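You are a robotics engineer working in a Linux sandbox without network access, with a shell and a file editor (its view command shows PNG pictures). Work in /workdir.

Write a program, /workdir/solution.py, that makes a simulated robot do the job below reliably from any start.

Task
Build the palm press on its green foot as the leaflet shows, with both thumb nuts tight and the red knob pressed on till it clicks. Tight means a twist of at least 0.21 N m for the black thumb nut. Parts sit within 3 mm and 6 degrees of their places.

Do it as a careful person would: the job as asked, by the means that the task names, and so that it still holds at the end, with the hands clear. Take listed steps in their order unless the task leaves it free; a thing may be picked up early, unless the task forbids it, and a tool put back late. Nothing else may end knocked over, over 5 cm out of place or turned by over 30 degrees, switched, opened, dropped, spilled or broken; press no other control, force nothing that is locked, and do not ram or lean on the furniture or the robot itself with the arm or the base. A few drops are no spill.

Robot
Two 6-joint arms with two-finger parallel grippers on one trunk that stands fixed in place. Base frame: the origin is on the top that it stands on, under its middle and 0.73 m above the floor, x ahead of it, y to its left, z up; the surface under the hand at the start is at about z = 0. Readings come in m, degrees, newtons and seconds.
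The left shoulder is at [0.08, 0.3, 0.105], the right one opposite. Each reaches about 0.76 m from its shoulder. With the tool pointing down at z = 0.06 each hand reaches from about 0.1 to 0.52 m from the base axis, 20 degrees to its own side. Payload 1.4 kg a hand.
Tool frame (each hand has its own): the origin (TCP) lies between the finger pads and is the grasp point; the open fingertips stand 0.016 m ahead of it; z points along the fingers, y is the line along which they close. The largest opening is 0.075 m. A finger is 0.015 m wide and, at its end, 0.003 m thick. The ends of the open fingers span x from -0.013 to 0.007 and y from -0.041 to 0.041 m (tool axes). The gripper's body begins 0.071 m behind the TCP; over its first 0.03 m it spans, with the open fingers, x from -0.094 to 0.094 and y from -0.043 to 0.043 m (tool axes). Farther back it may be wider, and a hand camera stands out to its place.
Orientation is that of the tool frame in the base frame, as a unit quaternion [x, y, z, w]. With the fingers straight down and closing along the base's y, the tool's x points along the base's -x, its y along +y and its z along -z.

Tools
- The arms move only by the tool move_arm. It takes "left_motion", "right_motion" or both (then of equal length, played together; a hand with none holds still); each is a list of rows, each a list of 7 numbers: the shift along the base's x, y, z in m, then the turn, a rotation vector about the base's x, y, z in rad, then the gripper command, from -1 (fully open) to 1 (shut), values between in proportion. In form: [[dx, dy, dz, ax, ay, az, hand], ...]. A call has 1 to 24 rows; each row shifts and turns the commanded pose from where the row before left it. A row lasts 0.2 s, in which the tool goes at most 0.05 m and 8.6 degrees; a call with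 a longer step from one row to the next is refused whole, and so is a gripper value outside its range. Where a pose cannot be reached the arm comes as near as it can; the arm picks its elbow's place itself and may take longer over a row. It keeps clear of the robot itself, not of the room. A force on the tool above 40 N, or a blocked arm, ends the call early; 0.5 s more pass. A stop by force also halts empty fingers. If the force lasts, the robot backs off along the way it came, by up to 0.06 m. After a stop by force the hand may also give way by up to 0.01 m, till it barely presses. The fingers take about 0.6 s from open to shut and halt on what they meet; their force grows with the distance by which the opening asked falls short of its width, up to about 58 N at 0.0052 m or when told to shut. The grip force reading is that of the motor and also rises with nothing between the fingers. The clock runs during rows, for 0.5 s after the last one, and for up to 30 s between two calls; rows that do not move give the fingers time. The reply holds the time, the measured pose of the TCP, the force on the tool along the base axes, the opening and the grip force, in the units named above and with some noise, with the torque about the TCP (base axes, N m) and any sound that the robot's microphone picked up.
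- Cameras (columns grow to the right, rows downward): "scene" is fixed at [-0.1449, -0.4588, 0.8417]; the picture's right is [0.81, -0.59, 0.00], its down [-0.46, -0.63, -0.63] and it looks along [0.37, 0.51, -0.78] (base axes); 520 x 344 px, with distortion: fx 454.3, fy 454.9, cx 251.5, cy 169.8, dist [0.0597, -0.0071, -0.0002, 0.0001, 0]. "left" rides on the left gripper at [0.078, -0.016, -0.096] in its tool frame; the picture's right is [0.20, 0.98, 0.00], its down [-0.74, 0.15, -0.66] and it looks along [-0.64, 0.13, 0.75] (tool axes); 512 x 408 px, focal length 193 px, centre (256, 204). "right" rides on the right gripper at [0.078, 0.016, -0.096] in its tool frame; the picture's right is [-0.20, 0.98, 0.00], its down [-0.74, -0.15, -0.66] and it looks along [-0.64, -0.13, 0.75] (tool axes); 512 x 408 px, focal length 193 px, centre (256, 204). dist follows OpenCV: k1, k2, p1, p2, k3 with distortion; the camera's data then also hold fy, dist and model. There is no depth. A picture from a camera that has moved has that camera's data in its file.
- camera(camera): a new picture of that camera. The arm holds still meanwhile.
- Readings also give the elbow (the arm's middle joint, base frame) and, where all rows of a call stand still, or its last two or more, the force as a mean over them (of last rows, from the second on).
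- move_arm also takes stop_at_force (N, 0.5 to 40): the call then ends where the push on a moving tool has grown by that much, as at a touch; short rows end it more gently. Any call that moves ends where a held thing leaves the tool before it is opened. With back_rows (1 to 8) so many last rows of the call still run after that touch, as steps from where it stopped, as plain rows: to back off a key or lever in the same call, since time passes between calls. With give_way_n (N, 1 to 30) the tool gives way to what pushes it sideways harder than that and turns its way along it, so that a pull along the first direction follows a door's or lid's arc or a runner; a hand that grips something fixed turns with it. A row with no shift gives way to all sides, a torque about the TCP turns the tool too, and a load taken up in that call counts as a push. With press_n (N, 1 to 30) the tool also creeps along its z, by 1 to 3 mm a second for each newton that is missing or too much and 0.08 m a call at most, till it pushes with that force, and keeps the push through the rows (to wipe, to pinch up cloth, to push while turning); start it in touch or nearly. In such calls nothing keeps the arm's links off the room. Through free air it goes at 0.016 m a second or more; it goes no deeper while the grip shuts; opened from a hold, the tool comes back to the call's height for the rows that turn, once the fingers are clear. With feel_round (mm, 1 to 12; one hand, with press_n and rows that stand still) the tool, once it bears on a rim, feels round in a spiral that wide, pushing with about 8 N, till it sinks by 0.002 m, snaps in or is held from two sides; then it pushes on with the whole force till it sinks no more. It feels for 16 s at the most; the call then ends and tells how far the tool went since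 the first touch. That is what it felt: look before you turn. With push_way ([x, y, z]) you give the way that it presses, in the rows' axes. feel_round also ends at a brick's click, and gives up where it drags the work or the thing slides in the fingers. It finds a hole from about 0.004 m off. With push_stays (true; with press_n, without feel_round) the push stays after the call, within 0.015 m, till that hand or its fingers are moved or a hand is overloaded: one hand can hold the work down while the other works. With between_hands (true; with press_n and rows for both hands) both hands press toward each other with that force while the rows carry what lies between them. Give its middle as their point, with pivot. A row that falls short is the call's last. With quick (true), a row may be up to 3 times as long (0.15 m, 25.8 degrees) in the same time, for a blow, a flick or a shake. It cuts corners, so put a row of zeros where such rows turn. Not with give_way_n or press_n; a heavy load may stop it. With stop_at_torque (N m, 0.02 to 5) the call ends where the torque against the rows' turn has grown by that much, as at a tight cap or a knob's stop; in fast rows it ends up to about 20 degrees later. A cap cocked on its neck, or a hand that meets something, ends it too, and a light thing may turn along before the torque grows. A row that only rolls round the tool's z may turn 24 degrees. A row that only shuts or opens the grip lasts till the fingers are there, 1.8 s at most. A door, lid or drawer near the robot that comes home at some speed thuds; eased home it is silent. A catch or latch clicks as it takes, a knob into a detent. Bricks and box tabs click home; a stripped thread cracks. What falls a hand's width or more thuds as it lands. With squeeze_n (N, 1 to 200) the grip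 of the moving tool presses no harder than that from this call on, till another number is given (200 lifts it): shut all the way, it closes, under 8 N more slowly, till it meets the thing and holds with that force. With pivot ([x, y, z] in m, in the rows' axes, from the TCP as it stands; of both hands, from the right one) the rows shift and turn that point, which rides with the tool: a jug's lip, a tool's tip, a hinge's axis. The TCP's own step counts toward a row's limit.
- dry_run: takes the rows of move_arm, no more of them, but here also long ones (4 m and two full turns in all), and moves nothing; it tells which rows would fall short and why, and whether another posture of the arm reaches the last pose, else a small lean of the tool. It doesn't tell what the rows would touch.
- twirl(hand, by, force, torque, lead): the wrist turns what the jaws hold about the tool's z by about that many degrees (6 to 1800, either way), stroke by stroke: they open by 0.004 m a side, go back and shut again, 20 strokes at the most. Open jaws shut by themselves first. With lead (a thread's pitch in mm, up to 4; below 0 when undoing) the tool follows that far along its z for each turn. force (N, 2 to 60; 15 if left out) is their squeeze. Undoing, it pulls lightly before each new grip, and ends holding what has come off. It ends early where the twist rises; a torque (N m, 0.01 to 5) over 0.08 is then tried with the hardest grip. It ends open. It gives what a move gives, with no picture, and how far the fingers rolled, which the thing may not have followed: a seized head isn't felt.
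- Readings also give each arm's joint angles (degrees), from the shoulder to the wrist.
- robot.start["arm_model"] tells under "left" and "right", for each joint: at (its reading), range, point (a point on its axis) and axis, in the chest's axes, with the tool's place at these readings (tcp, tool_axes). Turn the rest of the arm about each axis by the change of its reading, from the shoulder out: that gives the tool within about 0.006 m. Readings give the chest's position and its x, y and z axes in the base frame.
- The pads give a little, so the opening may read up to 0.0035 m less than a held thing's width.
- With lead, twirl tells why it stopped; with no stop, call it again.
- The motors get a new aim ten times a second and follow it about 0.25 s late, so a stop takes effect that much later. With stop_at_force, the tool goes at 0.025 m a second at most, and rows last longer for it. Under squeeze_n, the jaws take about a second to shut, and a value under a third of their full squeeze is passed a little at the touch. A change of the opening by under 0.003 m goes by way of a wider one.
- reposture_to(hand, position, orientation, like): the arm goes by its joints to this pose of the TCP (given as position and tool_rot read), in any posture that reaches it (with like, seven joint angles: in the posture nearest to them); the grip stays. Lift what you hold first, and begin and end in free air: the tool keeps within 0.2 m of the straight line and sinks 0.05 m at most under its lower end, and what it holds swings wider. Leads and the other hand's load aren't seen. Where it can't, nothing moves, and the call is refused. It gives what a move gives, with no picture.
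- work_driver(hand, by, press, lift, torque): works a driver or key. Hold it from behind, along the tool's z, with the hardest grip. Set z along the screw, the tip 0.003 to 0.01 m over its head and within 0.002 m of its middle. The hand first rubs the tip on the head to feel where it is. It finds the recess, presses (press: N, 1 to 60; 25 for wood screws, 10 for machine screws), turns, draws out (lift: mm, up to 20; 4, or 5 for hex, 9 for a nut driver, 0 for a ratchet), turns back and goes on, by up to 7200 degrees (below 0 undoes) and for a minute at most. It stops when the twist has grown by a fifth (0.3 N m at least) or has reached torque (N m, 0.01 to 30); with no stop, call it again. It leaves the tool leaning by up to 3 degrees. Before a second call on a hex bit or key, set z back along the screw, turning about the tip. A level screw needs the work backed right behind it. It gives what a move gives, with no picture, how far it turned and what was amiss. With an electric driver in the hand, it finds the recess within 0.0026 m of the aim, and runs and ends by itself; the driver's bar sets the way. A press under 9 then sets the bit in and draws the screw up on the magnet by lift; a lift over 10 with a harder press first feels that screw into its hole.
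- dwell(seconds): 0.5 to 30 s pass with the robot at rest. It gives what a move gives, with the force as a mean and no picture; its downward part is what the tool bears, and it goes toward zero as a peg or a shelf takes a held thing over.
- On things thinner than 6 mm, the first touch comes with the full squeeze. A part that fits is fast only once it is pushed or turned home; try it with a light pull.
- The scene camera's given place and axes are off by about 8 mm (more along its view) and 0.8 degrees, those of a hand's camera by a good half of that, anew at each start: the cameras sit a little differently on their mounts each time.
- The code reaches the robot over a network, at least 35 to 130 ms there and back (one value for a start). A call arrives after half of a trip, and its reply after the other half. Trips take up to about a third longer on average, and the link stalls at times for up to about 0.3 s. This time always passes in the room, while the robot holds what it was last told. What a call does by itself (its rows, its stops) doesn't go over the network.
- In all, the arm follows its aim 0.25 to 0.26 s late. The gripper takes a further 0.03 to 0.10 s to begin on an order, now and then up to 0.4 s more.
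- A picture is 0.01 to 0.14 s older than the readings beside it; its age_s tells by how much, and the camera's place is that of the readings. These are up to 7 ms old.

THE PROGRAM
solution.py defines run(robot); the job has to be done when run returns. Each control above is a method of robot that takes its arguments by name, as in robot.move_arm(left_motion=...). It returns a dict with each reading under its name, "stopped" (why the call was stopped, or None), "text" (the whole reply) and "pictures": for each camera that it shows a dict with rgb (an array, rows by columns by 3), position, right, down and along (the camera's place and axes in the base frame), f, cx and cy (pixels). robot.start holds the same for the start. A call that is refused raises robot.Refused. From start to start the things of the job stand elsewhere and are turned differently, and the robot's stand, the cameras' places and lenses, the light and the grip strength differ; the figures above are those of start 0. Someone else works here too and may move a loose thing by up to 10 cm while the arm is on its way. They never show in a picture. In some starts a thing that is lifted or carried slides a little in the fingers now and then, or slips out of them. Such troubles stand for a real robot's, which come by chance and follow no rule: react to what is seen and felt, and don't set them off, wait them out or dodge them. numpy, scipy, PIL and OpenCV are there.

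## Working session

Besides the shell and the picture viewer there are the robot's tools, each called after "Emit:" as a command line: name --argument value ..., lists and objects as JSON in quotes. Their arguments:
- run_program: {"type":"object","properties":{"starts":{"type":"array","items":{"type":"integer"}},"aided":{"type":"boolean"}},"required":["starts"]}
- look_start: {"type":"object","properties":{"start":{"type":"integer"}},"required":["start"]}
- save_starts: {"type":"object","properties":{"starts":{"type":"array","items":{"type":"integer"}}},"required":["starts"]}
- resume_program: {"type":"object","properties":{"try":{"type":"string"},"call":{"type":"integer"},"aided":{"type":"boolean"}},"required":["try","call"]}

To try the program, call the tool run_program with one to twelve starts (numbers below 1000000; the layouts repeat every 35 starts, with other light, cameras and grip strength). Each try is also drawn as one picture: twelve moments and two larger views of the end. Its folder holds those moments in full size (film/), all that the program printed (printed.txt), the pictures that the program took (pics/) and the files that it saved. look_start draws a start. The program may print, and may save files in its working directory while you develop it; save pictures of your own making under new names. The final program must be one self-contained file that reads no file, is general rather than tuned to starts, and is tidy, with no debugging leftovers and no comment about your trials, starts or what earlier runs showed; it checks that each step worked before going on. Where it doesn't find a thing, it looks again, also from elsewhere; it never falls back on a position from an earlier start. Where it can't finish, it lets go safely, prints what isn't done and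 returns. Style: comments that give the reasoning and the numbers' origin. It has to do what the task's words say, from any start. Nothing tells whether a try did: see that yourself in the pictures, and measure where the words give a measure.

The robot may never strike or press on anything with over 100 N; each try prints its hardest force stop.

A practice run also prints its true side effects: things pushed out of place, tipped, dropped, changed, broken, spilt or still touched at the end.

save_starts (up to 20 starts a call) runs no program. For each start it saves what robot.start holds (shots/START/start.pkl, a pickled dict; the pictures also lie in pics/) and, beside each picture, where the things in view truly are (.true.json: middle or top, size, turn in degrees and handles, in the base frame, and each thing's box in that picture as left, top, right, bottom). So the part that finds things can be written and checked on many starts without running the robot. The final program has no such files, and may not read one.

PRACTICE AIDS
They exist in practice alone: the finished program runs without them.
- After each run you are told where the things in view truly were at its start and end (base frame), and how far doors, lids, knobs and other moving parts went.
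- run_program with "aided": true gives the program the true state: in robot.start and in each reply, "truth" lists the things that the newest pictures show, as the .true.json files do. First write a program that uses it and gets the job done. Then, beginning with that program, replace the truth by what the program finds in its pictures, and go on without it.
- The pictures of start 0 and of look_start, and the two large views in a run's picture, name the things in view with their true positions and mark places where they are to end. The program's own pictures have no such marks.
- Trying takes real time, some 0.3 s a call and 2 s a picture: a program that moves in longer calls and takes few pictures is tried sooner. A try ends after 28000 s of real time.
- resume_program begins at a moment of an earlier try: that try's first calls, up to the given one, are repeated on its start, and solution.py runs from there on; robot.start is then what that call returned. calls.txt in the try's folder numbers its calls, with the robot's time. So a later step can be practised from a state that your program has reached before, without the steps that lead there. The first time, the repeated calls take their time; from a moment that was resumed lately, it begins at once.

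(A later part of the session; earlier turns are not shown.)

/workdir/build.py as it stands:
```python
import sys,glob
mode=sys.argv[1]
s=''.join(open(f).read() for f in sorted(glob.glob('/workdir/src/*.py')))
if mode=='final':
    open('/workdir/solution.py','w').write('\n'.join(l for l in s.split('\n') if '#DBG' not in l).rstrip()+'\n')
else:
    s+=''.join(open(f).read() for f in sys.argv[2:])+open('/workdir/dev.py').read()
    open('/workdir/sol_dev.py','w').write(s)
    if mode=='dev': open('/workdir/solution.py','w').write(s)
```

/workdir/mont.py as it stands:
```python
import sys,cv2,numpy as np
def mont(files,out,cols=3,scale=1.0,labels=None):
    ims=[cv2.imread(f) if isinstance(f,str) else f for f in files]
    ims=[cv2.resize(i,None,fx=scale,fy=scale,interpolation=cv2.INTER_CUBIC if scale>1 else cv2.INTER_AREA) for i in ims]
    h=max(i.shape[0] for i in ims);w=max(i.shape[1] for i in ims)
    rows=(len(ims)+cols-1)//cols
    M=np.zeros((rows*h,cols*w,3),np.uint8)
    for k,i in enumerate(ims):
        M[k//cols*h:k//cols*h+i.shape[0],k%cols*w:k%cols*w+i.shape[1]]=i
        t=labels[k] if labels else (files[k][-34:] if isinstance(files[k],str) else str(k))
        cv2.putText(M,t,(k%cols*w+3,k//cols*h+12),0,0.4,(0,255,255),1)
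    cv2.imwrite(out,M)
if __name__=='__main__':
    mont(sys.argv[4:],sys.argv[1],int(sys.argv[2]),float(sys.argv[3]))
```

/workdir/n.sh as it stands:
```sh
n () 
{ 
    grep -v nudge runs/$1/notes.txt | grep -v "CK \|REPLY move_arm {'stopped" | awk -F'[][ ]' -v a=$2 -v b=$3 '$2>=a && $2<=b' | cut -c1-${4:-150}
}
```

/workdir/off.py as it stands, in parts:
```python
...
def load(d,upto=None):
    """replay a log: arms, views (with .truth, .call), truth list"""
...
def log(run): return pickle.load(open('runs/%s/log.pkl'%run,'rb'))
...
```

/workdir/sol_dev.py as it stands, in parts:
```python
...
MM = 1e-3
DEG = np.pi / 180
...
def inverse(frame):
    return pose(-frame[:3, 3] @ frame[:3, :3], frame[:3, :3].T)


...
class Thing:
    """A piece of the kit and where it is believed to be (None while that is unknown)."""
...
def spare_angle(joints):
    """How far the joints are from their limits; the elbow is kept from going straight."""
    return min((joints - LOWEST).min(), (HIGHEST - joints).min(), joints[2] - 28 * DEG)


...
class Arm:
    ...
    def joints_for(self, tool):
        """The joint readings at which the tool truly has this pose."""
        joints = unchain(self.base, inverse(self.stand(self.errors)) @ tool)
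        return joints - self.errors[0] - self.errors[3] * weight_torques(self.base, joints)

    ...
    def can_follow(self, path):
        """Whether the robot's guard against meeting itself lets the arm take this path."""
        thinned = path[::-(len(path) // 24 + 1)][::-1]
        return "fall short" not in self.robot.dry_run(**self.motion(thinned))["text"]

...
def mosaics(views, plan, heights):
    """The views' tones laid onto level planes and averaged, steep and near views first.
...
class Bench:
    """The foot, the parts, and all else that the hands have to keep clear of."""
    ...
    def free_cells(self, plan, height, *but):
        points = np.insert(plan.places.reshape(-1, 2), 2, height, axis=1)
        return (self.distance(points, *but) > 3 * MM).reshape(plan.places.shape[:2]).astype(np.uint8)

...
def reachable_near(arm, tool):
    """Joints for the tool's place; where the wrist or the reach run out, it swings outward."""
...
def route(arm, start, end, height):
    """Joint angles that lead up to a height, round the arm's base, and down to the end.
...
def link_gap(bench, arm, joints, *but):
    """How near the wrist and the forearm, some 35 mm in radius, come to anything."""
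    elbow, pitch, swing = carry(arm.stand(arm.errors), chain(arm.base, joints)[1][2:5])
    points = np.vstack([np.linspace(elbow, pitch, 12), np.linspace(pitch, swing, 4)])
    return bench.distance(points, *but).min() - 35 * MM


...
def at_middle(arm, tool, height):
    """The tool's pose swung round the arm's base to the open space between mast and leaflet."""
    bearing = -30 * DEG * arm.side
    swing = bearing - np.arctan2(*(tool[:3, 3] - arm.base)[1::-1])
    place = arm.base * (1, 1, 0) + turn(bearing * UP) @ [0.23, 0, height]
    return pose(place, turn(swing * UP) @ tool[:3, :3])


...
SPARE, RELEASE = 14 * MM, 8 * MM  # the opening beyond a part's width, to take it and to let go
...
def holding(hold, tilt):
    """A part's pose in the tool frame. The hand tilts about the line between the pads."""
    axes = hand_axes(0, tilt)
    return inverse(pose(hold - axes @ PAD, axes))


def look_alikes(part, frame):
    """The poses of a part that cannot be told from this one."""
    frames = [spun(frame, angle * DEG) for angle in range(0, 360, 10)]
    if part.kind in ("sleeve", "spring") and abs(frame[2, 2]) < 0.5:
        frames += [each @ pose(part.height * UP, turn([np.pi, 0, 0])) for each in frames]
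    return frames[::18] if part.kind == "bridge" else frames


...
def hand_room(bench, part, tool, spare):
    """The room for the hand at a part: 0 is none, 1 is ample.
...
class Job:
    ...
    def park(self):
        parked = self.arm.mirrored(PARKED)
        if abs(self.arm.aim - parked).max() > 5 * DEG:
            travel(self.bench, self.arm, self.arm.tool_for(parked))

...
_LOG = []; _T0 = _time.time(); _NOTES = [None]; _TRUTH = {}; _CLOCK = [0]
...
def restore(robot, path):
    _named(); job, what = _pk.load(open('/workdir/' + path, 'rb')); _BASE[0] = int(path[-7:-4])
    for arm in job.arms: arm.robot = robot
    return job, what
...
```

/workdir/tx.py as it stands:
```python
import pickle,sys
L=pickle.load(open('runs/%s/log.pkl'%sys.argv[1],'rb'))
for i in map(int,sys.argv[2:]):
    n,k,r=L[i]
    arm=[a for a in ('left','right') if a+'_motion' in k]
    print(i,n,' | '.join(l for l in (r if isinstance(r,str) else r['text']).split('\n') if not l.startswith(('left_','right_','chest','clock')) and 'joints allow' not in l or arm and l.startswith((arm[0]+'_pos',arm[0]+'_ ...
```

```bash
cd /workdir && . n.sh; n 019_start22 368 384 150; echo; n 019_start25 398 414 150; python3 tx.py 019_start22 379 380 381 | cut -c1-330; python3 tx.py 019_start25 410 411 412 413 | cut -c1-330
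```

```text
[373 635s] turned 6.146 [0.12, 0.22, 0.21, 0.24, 0.45] 28.500 53.300 [-3.998 -3.133 -5.036]
[378 640s] measure nut [ 0.3 -0.1 -0.  -0.  -0.  -0. ] 0.290 [([0.28, 0.06, 0.116], 0)]
[378 640s] grasp nut 0.945 left [ 0.  0. 15.] 10.000 True
[380 641s] travel left [0.101 0.102 0.05 ] safety 1.000 17 0.165 False
[382 645s] measure nut [-0.9  0.   0.   0.  -0.  -0. ] 0.030 []
[382 645s] TROUBLE the nut is no longer where it was

[404 650s] turned 6.292 [0.39, 0.56] 28.600 54.600 [-0.711 -1.198  1.228]
[409 654s] measure nut [ 0.  -0.2  0.1  0.   0.  -0. ] 0.327 [([0.28, 0.11, 0.116], 0)]
[409 654s] grasp nut 0.445 left [-0.  0. 18.] -40.000 True
[411 657s] travel left [0.139 0.358 0.051] safety 1.000 16 0.165 False
[414 663s] measure nut [ 0.4 -0.9 -0.   0.  -0.  -0. ] 0.027 []
[414 663s] TROUBLE the nut is no longer where it was
379 move_arm left_position: [0.2757, 0.0639, 0.1586] | left_wrist_force: [-1.6, 1.0, -2.4] | left_joint angles: [42.3, 11.2, 0.0, 83.9, 82.1, 94.2, 71.9]
380 dry_run every row is in reach
381 move_arm left_position: [0.1048, 0.1142, 0.0511] | left_wrist_force: [1.4, 0.0, 0.8] | left_joint angles: [74.7, -13.5, 0.0, 132.4, 55.5, 97.4, 38.4]
410 move_arm left_position: [0.2802, 0.1028, 0.1622] | left_wrist_force: [0.7, -0.8, 0.6] | left_joint angles: [33.3, 2.5, 0.0, 93.7, 81.8, 89.9, 93.1]
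411 dry_run every row is in reach
412 move_arm left_position: [0.1404, 0.3602, 0.0467] | left_wrist_force: [-0.4, -0.6, 1.1] | left_joint angles: [-38.9, 14.0, 0.0, 127.3, 77.2, 89.6, 3.0]
413 move_arm left_position: [0.1406, 0.3603, 0.0463] | left_wrist_force: [0.2, 0.8, 0.3] | left_joint angles: [-38.9, 14.1, 0.0, 127.3, 77.0, 89.6, 3.0]
```

```bash
cd /workdir && for r in 019_start10 019_start12 019_start21 019_start27; do echo $r; grep "tap knob\|\] press\|home knob\|measure knob\|measure ram" runs/$r/notes.txt | tail -n +3 | head -22 | cut -c1-125; done; cat runs/019_*/notes.txt | grep "\] tap" | awk '{k=$4; if($5==0) n[k]++; t[k]++; if($5>m[k])m[k]=$5} END{for(k in n) print k,n[k],t[k],m[k]}'
```

```text
019_start10
[507 922s] measure knob [-0.9  1.4 -0.  -0.   0.  -0. ] 0.600 [([0.344, -0.259, 0.016], 0)]
[517 934s] measure ram [-0.1  0.1 -0.5  0.  -0.  -0. ] 0.519 [([0.28, 0.06, 0.106], 0)]
[523 943s] tap knob 0 [0.572 0.763 8.918] 11.000 [-3.1, -3.8, 0.9]
[527 949s] tap knob 1 [-0.537  0.069  2.442] 11.000 [-2.1, -2.5, -0.5]
[528 950s] press 3 [-1.663 -1.344 -1.198] [1.4, 3.2, 3.5] snap
[529 951s] home knob 0 [-1.4   -1.136  1.141] [2.0, 1.8, 1.9]
[533 954s] measure knob [ 0.2  0.3 -0.1 -0.   0.  -0. ] 0.606 [([0.28, 0.061, 0.162], 0)]
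019_start12
[555 945s] measure knob [ 1.8 -1.7  0.1 -0.   0.  -0. ] 0.574 [([0.363, -0.033, 0.016], 0)]
[568 960s] measure ram [ 0.6  0.1 -0.2  0.   0.  -0. ] 0.363 [([0.28, -0.039, 0.106], 0)]
[573 967s] tap knob 0 [-0.33  -0.121  9.197] 11.000 [-1.8, 0.6, 1.9]
[577 972s] tap knob 1 [-0.526 -1.181  4.171] 11.000 [-2.0, 2.6, -1.1]
[578 973s] press 3 [-0.724  0.153 -0.581] [1.8, -3.6, 3.5] snap
[579 974s] home knob 0 [-0.463  0.16   0.586] [2.4, -3.4, 2.9]
[583 978s] measure knob [-0.8 -0.4 -0.6  0.   0.   0. ] 0.610 [([0.28, -0.04, 0.162], 0)]
019_start21
[538 934s] measure knob [-0.1  0.1  0.  -0.   0.   0. ] 0.639 [([0.292, -0.223, 0.016], 0)]
[549 946s] measure ram [-0.6 -0.3 -0.4 -0.  -0.  -0. ] 0.427 [([0.28, -0.04, 0.106], 0)]
[553 952s] tap knob 0 [-0.845  0.824  2.857] 11.000 [-0.4, -1.6, -0.7]
[554 953s] press 3 [-1.143 -1.591 -0.151] [1.9, 1.3, 1.8] snap
[555 954s] home knob 0 [-1.566 -0.752 -0.528] [-0.9, -0.2, 2.1]
[559 957s] measure knob [-1.3 -0.3 -0.7 -0.   0.   0. ] 0.708 [([0.28, -0.041, 0.162], 0)]
019_start27
[518 897s] measure knob [-0.8 -0.4 -0.4 -0.   0.   0. ] 0.522 [([0.429, 0.123, 0.016], 0)]
[530 910s] measure ram [ 0.2 -0.  -0.1 -0.  -0.  -0. ] 0.283 [([0.28, 0.16, 0.106], 0)]
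[534 915s] tap knob 0 [0.625 1.192 7.468] 11.000 [-2.0, 1.2, 2.5]
[535 916s] press 3 [0.355 1.127 8.334] [0.8, -0.1, 5.6] 
[536 917s] press 6 [0.214 0.97  5.979] [0.9, 0.7, 7.5] 
[537 918s] press 9 [0.041 1.579 3.977] [-0.1, -1.0, 9.6] 
[538 919s] press 12 [-0.332  0.8   -0.376] [0.0, 0.1, 14.0] 
[539 920s] press 15 [-0.525  1.395 -1.861] [0.6, -0.3, 15.6] 
[540 921s] press 18 [-0.817  0.964 -5.246] [-0.6, 0.9, 17.8] 
[541 922s] press 21 [-2.331  1.681 -7.206] [0.1, 1.1, 21.8] 
[542 923s] press 24 [-2.961  2.048 -8.454] [-1.4, 1.6, 27.1] 
[543 924s] press 27 [-3.185  2.712 -8.872] [-1.6, 1.2, 29.5] 
[555 939s] measure knob [-0.9 -1.3 -0.2  1.4  0.  -7.9] 0.127 [([0.117, 0.084, 0.016], 0)]
[578 980s] measure knob [ 1.3  0.3  0.4  0.  -0.   0.1] 0.523 [([0.117, 0.084, 0.016], 0)]
[589 993s] measure ram [-0.2  0.6 -0.2  0.   0.  -0. ] 0.364 [([0.28, 0.161, 0.106], 0)]
[592 997s] tap knob 0 [-0.792 -0.119  4.438] 11.000 [-0.4, 0.5, -1.1]
[593 998s] press 3 [-2.308  1.248  0.482] [1.1, -0.2, 2.2] 
[594 999s] press 6 [-1.935  0.933 -2.676] [1.2, -0.6, 5.0] snap
[595 1000s] home knob 0 [-1.605  1.164  0.195] [-1.9, 1.2, -0.8]
[599 1004s] measure knob [-0.9  0.1 -0.6  0.   0.   0. ] 0.562 [([0.28, 0.16, 0.162], 0)]
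nut 14 16 1
die 11 14 2
knob 5 7 1
ram 4 4 
bridge 8 8 
spring 6 12 6
sleeve 19 19 
```

```bash
cd /workdir && cat runs/019_*/notes.txt | grep "\] tap" | tr -d '[],' | awk '{s[$4]=s[$4] sprintf(" %.1f/%.0f",$9-$8,$12)} END{for(k in s) print k,s[k]}'; cat runs/019_*/notes.txt | grep "\] home " | tr -d '[],' | awk '{s[$4]=s[$4] sprintf(" %s%.1f",($5==0?"|":""),$8)} END{for(k in s) print "HOME",k,s[k]}'
```

```text
nut  4.8/1 4.2/0 5.1/-1 6.2/-0 5.2/2 5.1/-0 1.4/1 4.3/1 6.1/0 6.4/2 6.5/1 1.8/3 6.7/1 6.0/0 6.6/-1 4.7/0
die  5.9/2 -1.3/6 6.0/2 6.2/0 -2.1/6 -2.1/6 5.5/-0 5.8/1 4.9/-0 5.3/3 5.3/2 4.7/0 4.8/-0 5.1/-1
knob  2.1/1 8.6/-0 1.8/2 6.8/-1 8.1/-1 3.5/2 6.6/-1
ram  7.6/-1 6.1/-1 9.1/-2 6.6/-1
bridge  9.2/-2 9.5/-1 7.1/-1 9.6/-2 7.3/-4 6.2/-1 8.3/-2 9.1/-2
spring  4.4/-1 5.2/1 6.7/-1 4.0/4 3.5/1 2.3/5 2.3/2 2.3/3 2.8/4 2.7/4 2.9/2 3.0/0
sleeve  7.0/-0 7.8/-1 5.4/-1 7.3/-1 3.4/1 7.6/-0 8.3/-1 5.1/0 6.0/-1 6.8/-2 10.3/-1 9.3/-0 7.6/-0 6.2/-1 5.2/-1 5.9/-0 5.7/-2 8.3/-2 5.0/1
HOME nut  |1.1 |0.6 |0.0 |-0.6 |-0.0 |0.2 |-0.0 |0.7 |0.3 |0.4 |0.0 |-0.1 |0.1 |1.0
HOME die  |2.2 1.8 |1.8 |0.7 |2.1 2.3 2.5 |2.2 |1.7 |3.0 2.0 |3.1 2.4 1.6 |0.6 |1.5 |1.9
HOME knob  |1.1 |0.6 |-0.5 |0.2
HOME ram  |0.0 |0.4 |0.0 |-0.2
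HOME bridge  |1.3 |0.9 |7.3 -0.7 |0.0 |-0.5 |0.2 |0.9 |16.0 -2.0
HOME spring  |0.4 |2.5 2.9 1.9 |0.6 |4.1 3.0 2.5 |-0.7 |4.8 4.3 4.0
HOME sleeve  |0.2 |0.2 |0.7 |0.3 |0.1 |0.3 |0.8 |0.0 |0.7 |-0.2 |-0.7 |-0.6 |0.0 |0.0 |-0.4 |0.4 |-0.2 |-0.2 |-0.2
```

```bash
cd /workdir && export OMP_NUM_THREADS=1 OPENBLAS_NUM_THREADS=1 && grep -H "calibrated" runs/01[4789]_*/notes.txt | sed 's/.*start\([0-9]*\).*calibrated \(\[[0-9, ]*\]\).*/\1\2/' | tr '\n' ' '; grep -h "\] foot" runs/01[4789]_*/notes.txt | awk '{printf "%s ",$4}'; grep -h "\] fingers" runs/01[4789]_*/notes.txt | awk '{print $5}' | sort | head -5 | tr '\n' ' '; cat > t27.py <<'E'
from off import *
ims=[];lab=[]
for s in map(int,sys.argv[1:]):
    arms,views,foot,truth=pickle.load(open('tmp/S%d.pkl'%s,'rb')); foot=Thing('foot',foot.frame)
    b=Bench(views,foot); t=mosaics(views,b.plan,[0])[0]
    im=np.clip(np.dstack([t[0]+t[2]*3,t[0],t[0]+t[1]*3])*100+128,0,255).astype(np.uint8)
    fr=b.free_cells(b.plan,.005); im[cv2.morphologyEx(fr,cv2.MORPH_GRADIENT,np.ones((2,2),np.uint8))>0]=(0,255,255)
    ims.append(im[::-1,::-1].copy());lab.append(str(s))
mont(ims,'tmp/m.png',2,1,lab)
E
python3 t27.py 19 9 22 25
```

```text
0[15, 15] 1[14, 11] 10[16, 15] 11[15, 13] 2[16, 12] 3[16, 14] 4[16, 15] 5[15, 13] 6[15, 15] 7[14, 16] 8[15, 16] 9[14, 13] 13[16, 12] 14[15, 14] 15[15, 14] 16[14, 14] 17[10, 15] 18[15, 15] 19[17, 12] 20[14, 15] 21[15, 15] 22[14, 11] 23[10, 15] 24[16, 16] 12[15, 15] 25[16, 11] 26[15, 14] 27[17, 12] 28[14, 16] 29[14, 15] 30[15, 11] 31[16, 12] 32[15, 15] 33[15, 16] 34[15, 14] 10[16, 15] 12[15, 16] 16[14, 15] 20[14, 15] 21[14, 15] 22[14, 11] 23[10, 16] 25[17, 11] 27[17, 12] 31[15, 12] 5[15, 12] 9[15, 13] 0.797 0.907 0.934 0.855 0.887 0.898 0.884 0.908 0.867 0.919 0.901 0.921 0.938 0.907 0.880 0.887 0.906 0.895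 0.865 0.915 0.908 0.792 0.916 0.952 0.845 0.923 0.893 0.920 0.815 0.949 0.849 0.817 0.910 0.949 0.886 0.939 0.880 0.883 0.916 0.908 0.796 0.910 0.923 0.914 0.824 0.906 0.920 0.854 0.861 0.871 0.872 0.876 
```

View /workdir/tmp/m.png

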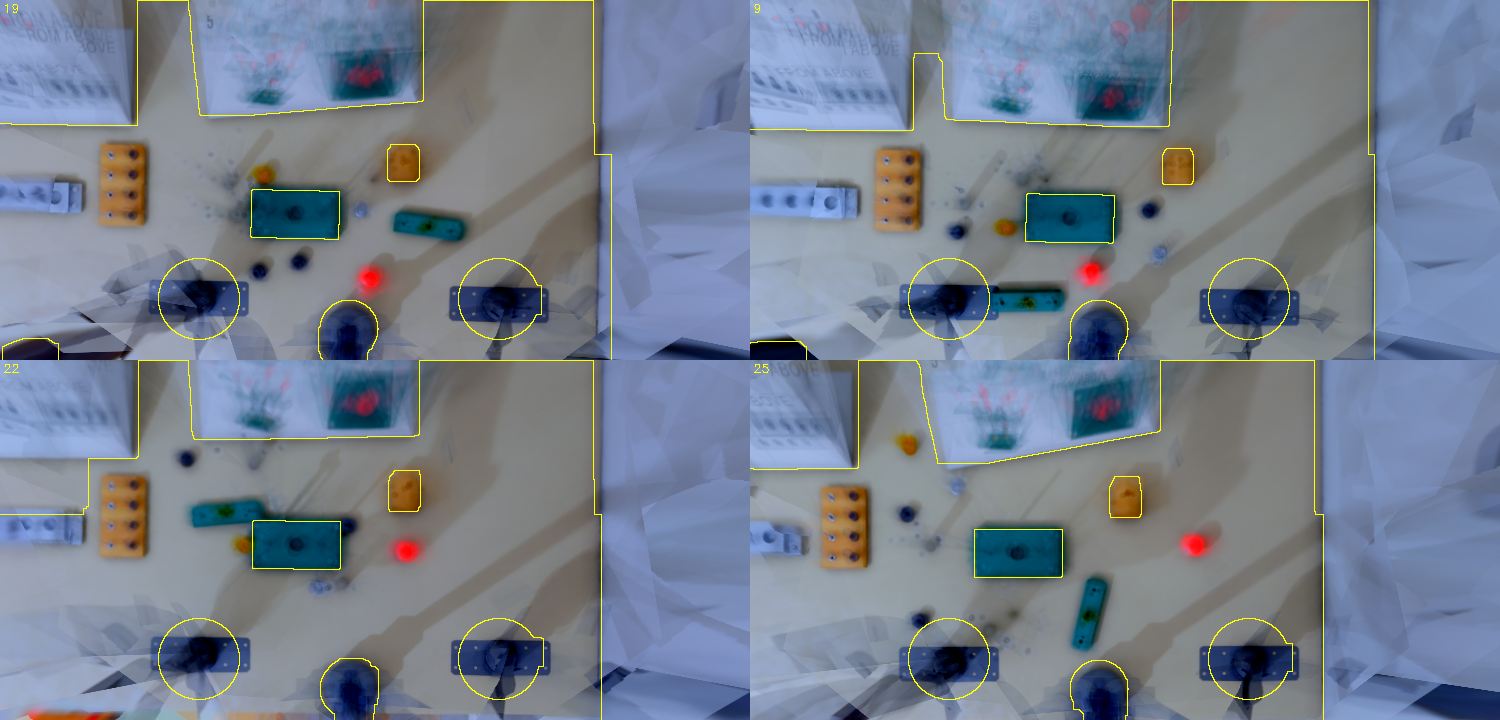

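```bash
cd /workdir
. n.sh; grep -n "grasp\|TROUBLE" runs/019_start9/notes.txt | cut -d: -f2- | cut -c1-120 | tail -18; python3 - <<'E'
from off import *
for run in ('019_start9','019_start22'):
    L=log(run); seen=0
    for i,(n,k,r) in enumerate(L):
        if n=='dry_run' and 'short' in r['text'] and i>100 and seen<3: print(run,i,len(list(k.values())[0]),r['text'][:520]); seen+=1
E
```

```text
[120 186s] grasp sleeve 0.852 right [ 0.  0. 50.] 20.000 True
[149 233s] grasp sleeve 0.855 left [ 0.  0. 50.] 10.000 True
[173 268s] grasp bridge 0.211 left [25.  0. 18.] 0.000 [ 0.29  0.24 -0.  ]
[178 278s] TROUBLE the left arm would meet the robot at the bridge
[180 280s] grasp bridge 0.192 left [-50.   0.  14.] -30.000 [ 0.29  0.24 -0.  ]
[187 286s] TROUBLE the left arm has no clear way
[189 290s] grasp bridge 0.040 left [25.  0. 18.] 0.000 [ 0.29  0.24 -0.  ]
[194 298s] TROUBLE the left arm would meet the robot at the bridge
[196 301s] grasp bridge 0.040 left [25.  0. 18.] 0.000 [ 0.29  0.24 -0.  ]
[201 309s] TROUBLE the left arm would meet the robot at the bridge
[203 312s] grasp bridge 0.044 left [-50.   0.  14.] -30.000 [ 0.29  0.24 -0.  ]
[210 317s] TROUBLE the left arm has no clear way
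[212 321s] grasp bridge 0.044 left [-50.   0.  14.] -30.000 [ 0.29  0.24 -0.  ]
[219 327s] TROUBLE the left arm has no clear way
[221 331s] grasp bridge 0.044 left [-50.   0.  14.] -30.000 [ 0.29  0.24 -0.  ]
[228 336s] TROUBLE the left arm has no clear way
[230 340s] grasp bridge 0.044 left [-50.   0.  14.] -30.000 [ 0.29  0.24 -0.  ]
[237 345s] TROUBLE the left arm has no clear way
019_start9 178 2 left hand would fall short: row 2 (row 2: the arm would meet the robot's body; short by 0.01 m and 0.0 degrees; no clear posture reaches the last pose from here; it does with the tool turned by [0.0, 15.0, 0.0] degrees about the base axes)
019_start9 182 13 left hand would fall short: row 13 (row 13: the arm would meet the robot's body; short by 0.013 m and 0.0 degrees; no clear posture reaches the last pose from here)
019_start9 183 18 left hand would fall short: row 18 (row 18: the arm would meet the robot's body; short by 0.014 m and 1.0 degrees; no clear posture reaches the last pose from here)
019_start22 816 2 left hand would fall short: row 2 (row 2: the arm would meet the robot's body; short by 0.011 m and 0.0 degrees; no clear posture reaches the last pose from here; it does with the tool turned by [15.0, 1.0, 2.0] degrees about the base axes)
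```

```bash
cd /workdir && export OMP_NUM_THREADS=1 OPENBLAS_NUM_THREADS=1 && ls runs/019_start9/ck* | tr '\n' ' ' && cat > e8.py <<'E'
def run(robot):
    job, _ = restore(robot, 'runs/019_start9/ck173.pkl')
    b = job.bench
    for t in [b.foot, *b.parts]:
        n = Thing(t.kind, t.frame); n.fitted = t.fitted; t.__dict__.update(n.__dict__)
    job.park()
    part = [p for p in b.parts if p.kind == 'bridge'][0]; out = []
    for arm in job.arms:
        for along, tilt, h, f in itertools.product((-50, -37, -25, -12, 0, 12, 25, 37, 50), range(-40, 41, 10), (14,), look_alikes(part, part.frame)):
            tool = f @ inverse(holding(MM * np.array([along, 0, h]), tilt * DEG)); q = arm.joints_for(tool)
            if spare_angle(q) < 0: continue
            middle = at_middle(arm, tool, 0.2)
            path = [reachable_near(arm, middle)] + route(arm, middle, tool, 0.2)
            ok = arm.can_follow(path); txt = _LOG[-1][2]['text']
            out.append((arm.name, along, tilt, q, ok, txt, hand_room(b, part, tool, SPARE), link_gap(b, arm, q, part), tool))
    _pk.dump(out, open('out.pkl', 'wb'))
E
python3 build.py dev e8.py
```

```text
runs/019_start9/ck094.pkl runs/019_start9/ck109.pkl runs/019_start9/ck120.pkl runs/019_start9/ck138.pkl runs/019_start9/ck149.pkl runs/019_start9/ck165.pkl runs/019_start9/ck173.pkl runs/019_start9/ck180.pkl runs/019_start9/ck189.pkl runs/019_start9/ck196.pkl runs/019_start9/ck203.pkl runs/019_start9/ck212.pkl runs/019_start9/ck221.pkl runs/019_start9/ck230.pkl 
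```

Emit:
resume_program --try "019_start9" --call 173 --aided true

```text
start 9: the program ran to its end; ended at 292 s after 126 calls; force stops 0; side effects: none; picture: runs/020_start9/film.png
truly, at the start (base frame, m): brass nest die middle [0.209, 0.186, 0.01], turned -65.0 degrees; spacer sleeve middle [0.304, 0.156, 0.038], turned 137.0 degrees; spacer sleeve middle [0.255, 0.271, 0.038], turned -145.0 degrees; green press bridge middle [0.069, 0.146, 0.012], turned -88.0 degrees; return spring middle [0.165, -0.119, 0.008], turned 40.0 degrees; steel ram middle [0.307, 0.11, 0.051], turned 0.0 degrees; black thumb nut middle [0.248, -0.096, 0.008], turned -116.0 degrees; black thumb nut middle [0.2, 0.283, 0.008], turned 47.0 degrees; red palm knob middle [0.127, 0.017, 0.016], turned 85.0 degrees; big plunger middle [0.337, 0.383, 0.016], turned -60.0 degrees; big plunger middle [0.299, 0.383, 0.016], turned -130.0 degrees; short steel spring coils middle [0.337, 0.427, 0.016], slid to 0.0 (shut 0.0, open 0.007); short steel spring middle [0.337, 0.427, 0.009], turned 90.0 degrees; ram holder middle [0.33, -0.155, 0.019], turned -90.0 degrees; short steel spring coils middle [0.299, 0.427, 0.016], slid to 0.0 (shut 0.0, open 0.007); spring and plunger holder middle [0.28, 0.405, 0.006], turned -90.0 degrees
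truly, at the end (base frame, m): brass nest die middle [0.23, 0.061, 0.02], turned -76.0 degrees; spacer sleeve middle [0.23, 0.009, 0.056], turned 106.0 degrees; spacer sleeve middle [0.23, 0.109, 0.056], turned 134.0 degrees; green press bridge middle [0.069, 0.146, 0.012], turned -88.0 degrees; return spring middle [0.165, -0.119, 0.008], turned 40.0 degrees; steel ram middle [0.307, 0.11, 0.051], turned 0.0 degrees; black thumb nut middle [0.248, -0.096, 0.008], turned -116.0 degrees; black thumb nut middle [0.2, 0.283, 0.008], turned 47.0 degrees; red palm knob middle [0.127, 0.017, 0.016], turned 85.0 degrees; big plunger middle [0.337, 0.383, 0.016], turned -60.0 degrees; big plunger middle [0.299, 0.383, 0.016], turned -130.0 degrees; big plunger middle [0.261, 0.383, 0.016], turned 160.0 degrees; big plunger middle [0.223, 0.383, 0.016], turned 90.0 degrees; spring and plunger holder middle [0.28, 0.405, 0.006], turned -90.0 degrees; ram holder middle [0.33, -0.155, 0.019], turned -90.0 degrees; set of cord locks leaflet middle [0.494, 0.6, 0.133], turned -90.0 degrees
truly, parts that move: short steel spring coils slides from 0 (shut) to 7 (open) mm: 0 at the start, 0 to 0 on the way, 0 at the end; return spring coils slides from 0 (shut) to 14 (open) mm: 0 at the start, 0 to 0 on the way, 0 at the end
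```

```bash
cd /workdir && python3 - <<'E'
from off import *
O=pickle.load(open('runs/020_start9/out.pkl','rb'))
import re
for a in('left','right'):
  for h in (1,-1):
    for al in (-50,-37,-25,-12,0,12,25,37,50):
        r=[o for o in O if o[0]==a and o[1]==al and np.sign(o[8][0,1])==h]
        if r: print(a[0],h,'y%.3f r%.0f'%(r[0][8][1,3],r[0][3][5]/DEG),' '.join('%d:%s/%.1f'%(o[2],'OK' if o[4] else 'x'+(re.findall(r'short by ([\d.]+)',o[5]) or ['?'])[0][2:],o[6]) for o in r))
print([o[5][:300] for o in O if not o[4] and 'no clear posture' not in o[5]][:2])
E
```

```text
l 1 y0.194 r-2 -40:x021/-0.2 -30:x017/0.2 -20:x017/-1.3 -10:x023/-2.7 0:x009/-3.7 10:x006/-3.9 20:x019/-4.1 30:x013/-4.1
l 1 y0.181 r-2 -40:x015/-0.2 -30:x014/0.1 -20:x01/-0.5 -10:x004/-1.9 0:x012/-3.0 10:x012/-3.7 20:x011/-3.9 30:x009/-4.1 40:x007/-5.0
l 1 y0.169 r-2 -40:x019/-0.9 -30:OK/-0.7 -20:OK/-0.1 -10:x009/-1.1 0:x021/-2.3 10:x005/-3.2 20:x007/-3.7 30:x007/-3.9 40:x007/-5.2
l 1 y0.156 r-2 -40:x005/-1.7 -30:x007/-1.3 -20:x004/-0.7 -10:OK/-0.2 0:x009/-1.4 10:x016/-2.5 20:x02/-3.3 30:x004/-3.8 40:x006/-5.2
l 1 y0.144 r-2 -40:x012/-2.2 -30:x008/-1.9 -20:x008/-1.4 -10:OK/-0.7 0:x008/-0.6 10:x007/-1.8 20:x015/-2.8 30:x02/-3.8 40:x004/-4.7
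l 1 y0.132 r-2 -40:x006/-2.7 -30:x021/-2.4 -20:x012/-1.9 -10:OK/-1.1 0:OK/0.1 10:x008/-1.1 20:x005/-2.3 30:x012/-3.5 40:x015/-4.1
l 1 y0.119 r-2 -40:x01/-3.1 -30:x009/-3.0 -20:x009/-2.4 -10:x009/-1.2 0:OK/-0.2 10:x02/-0.9 20:x007/-2.2 30:x019/-2.8 40:x008/-3.5
l 1 y0.107 r-2 -40:x009/-3.3 -30:x009/-3.3 -20:x01/-2.5 -10:x015/-1.4 0:x016/-0.4 10:OK/-0.6 20:x007/-1.5 30:x008/-2.4 40:x018/-3.1
l 1 y0.094 r-2 -40:x005/-3.6 -30:x006/-3.5 -20:x009/-2.6 -10:x016/-1.8 0:x018/-1.1 10:OK/-0.4 20:OK/-0.9 30:x01/-1.8 40:x007/-2.4
r -1 y0.095 r2 -10:x014/-0.1 0:OK/-0.2 10:OK/-0.2 20:x009/-0.1 30:x007/-1.1 40:x011/-1.7
r -1 y0.108 r2 -10:x003/0.2 0:OK/-0.1 10:OK/-0.2 20:x009/-0.2 30:x011/-1.3 40:x011/-2.0
r -1 y0.119 r2 0:x019/0.1 10:OK/-0.2 20:x005/-0.2 30:x01/-1.5 40:x01/-2.2
r -1 y0.132 r2 0:x02/-0.6 10:OK/-0.1 20:OK/-0.2 30:x007/-1.5 40:x01/-2.2
r -1 y0.144 r2 0:x003/-1.5 10:x012/-0.5 20:OK/-0.2 30:x005/-1.5 40:x009/-2.0
r -1 y0.156 r2 0:x006/-2.2 10:x033/-1.3 20:x032/-0.2 30:x032/-1.5 40:x028/-1.9
r -1 y0.168 r2 10:x035/-1.6 20:x005/-0.6 30:x005/-1.1 40:x038/-1.7
r -1 y0.180 r2 10:x008/-2.1 20:x029/-1.0 30:x005/-0.7 40:x038/-1.4
r -1 y0.193 r2 10:x014/-2.8 20:x014/-1.8 30:x004/-0.8 40:x038/-1.1
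["left hand would fall short: row 19, 20, 21 (row 19: the arm would meet the robot's body; short by 0.015 m and 0.0 degrees; another posture of the arm reaches the last pose)", "left hand would fall short: row 19, 20, 21 (row 19: the arm would meet the robot's body; short by 0.014 m and 0.0 degrees; another posture of the arm reaches the last pose)"]
```

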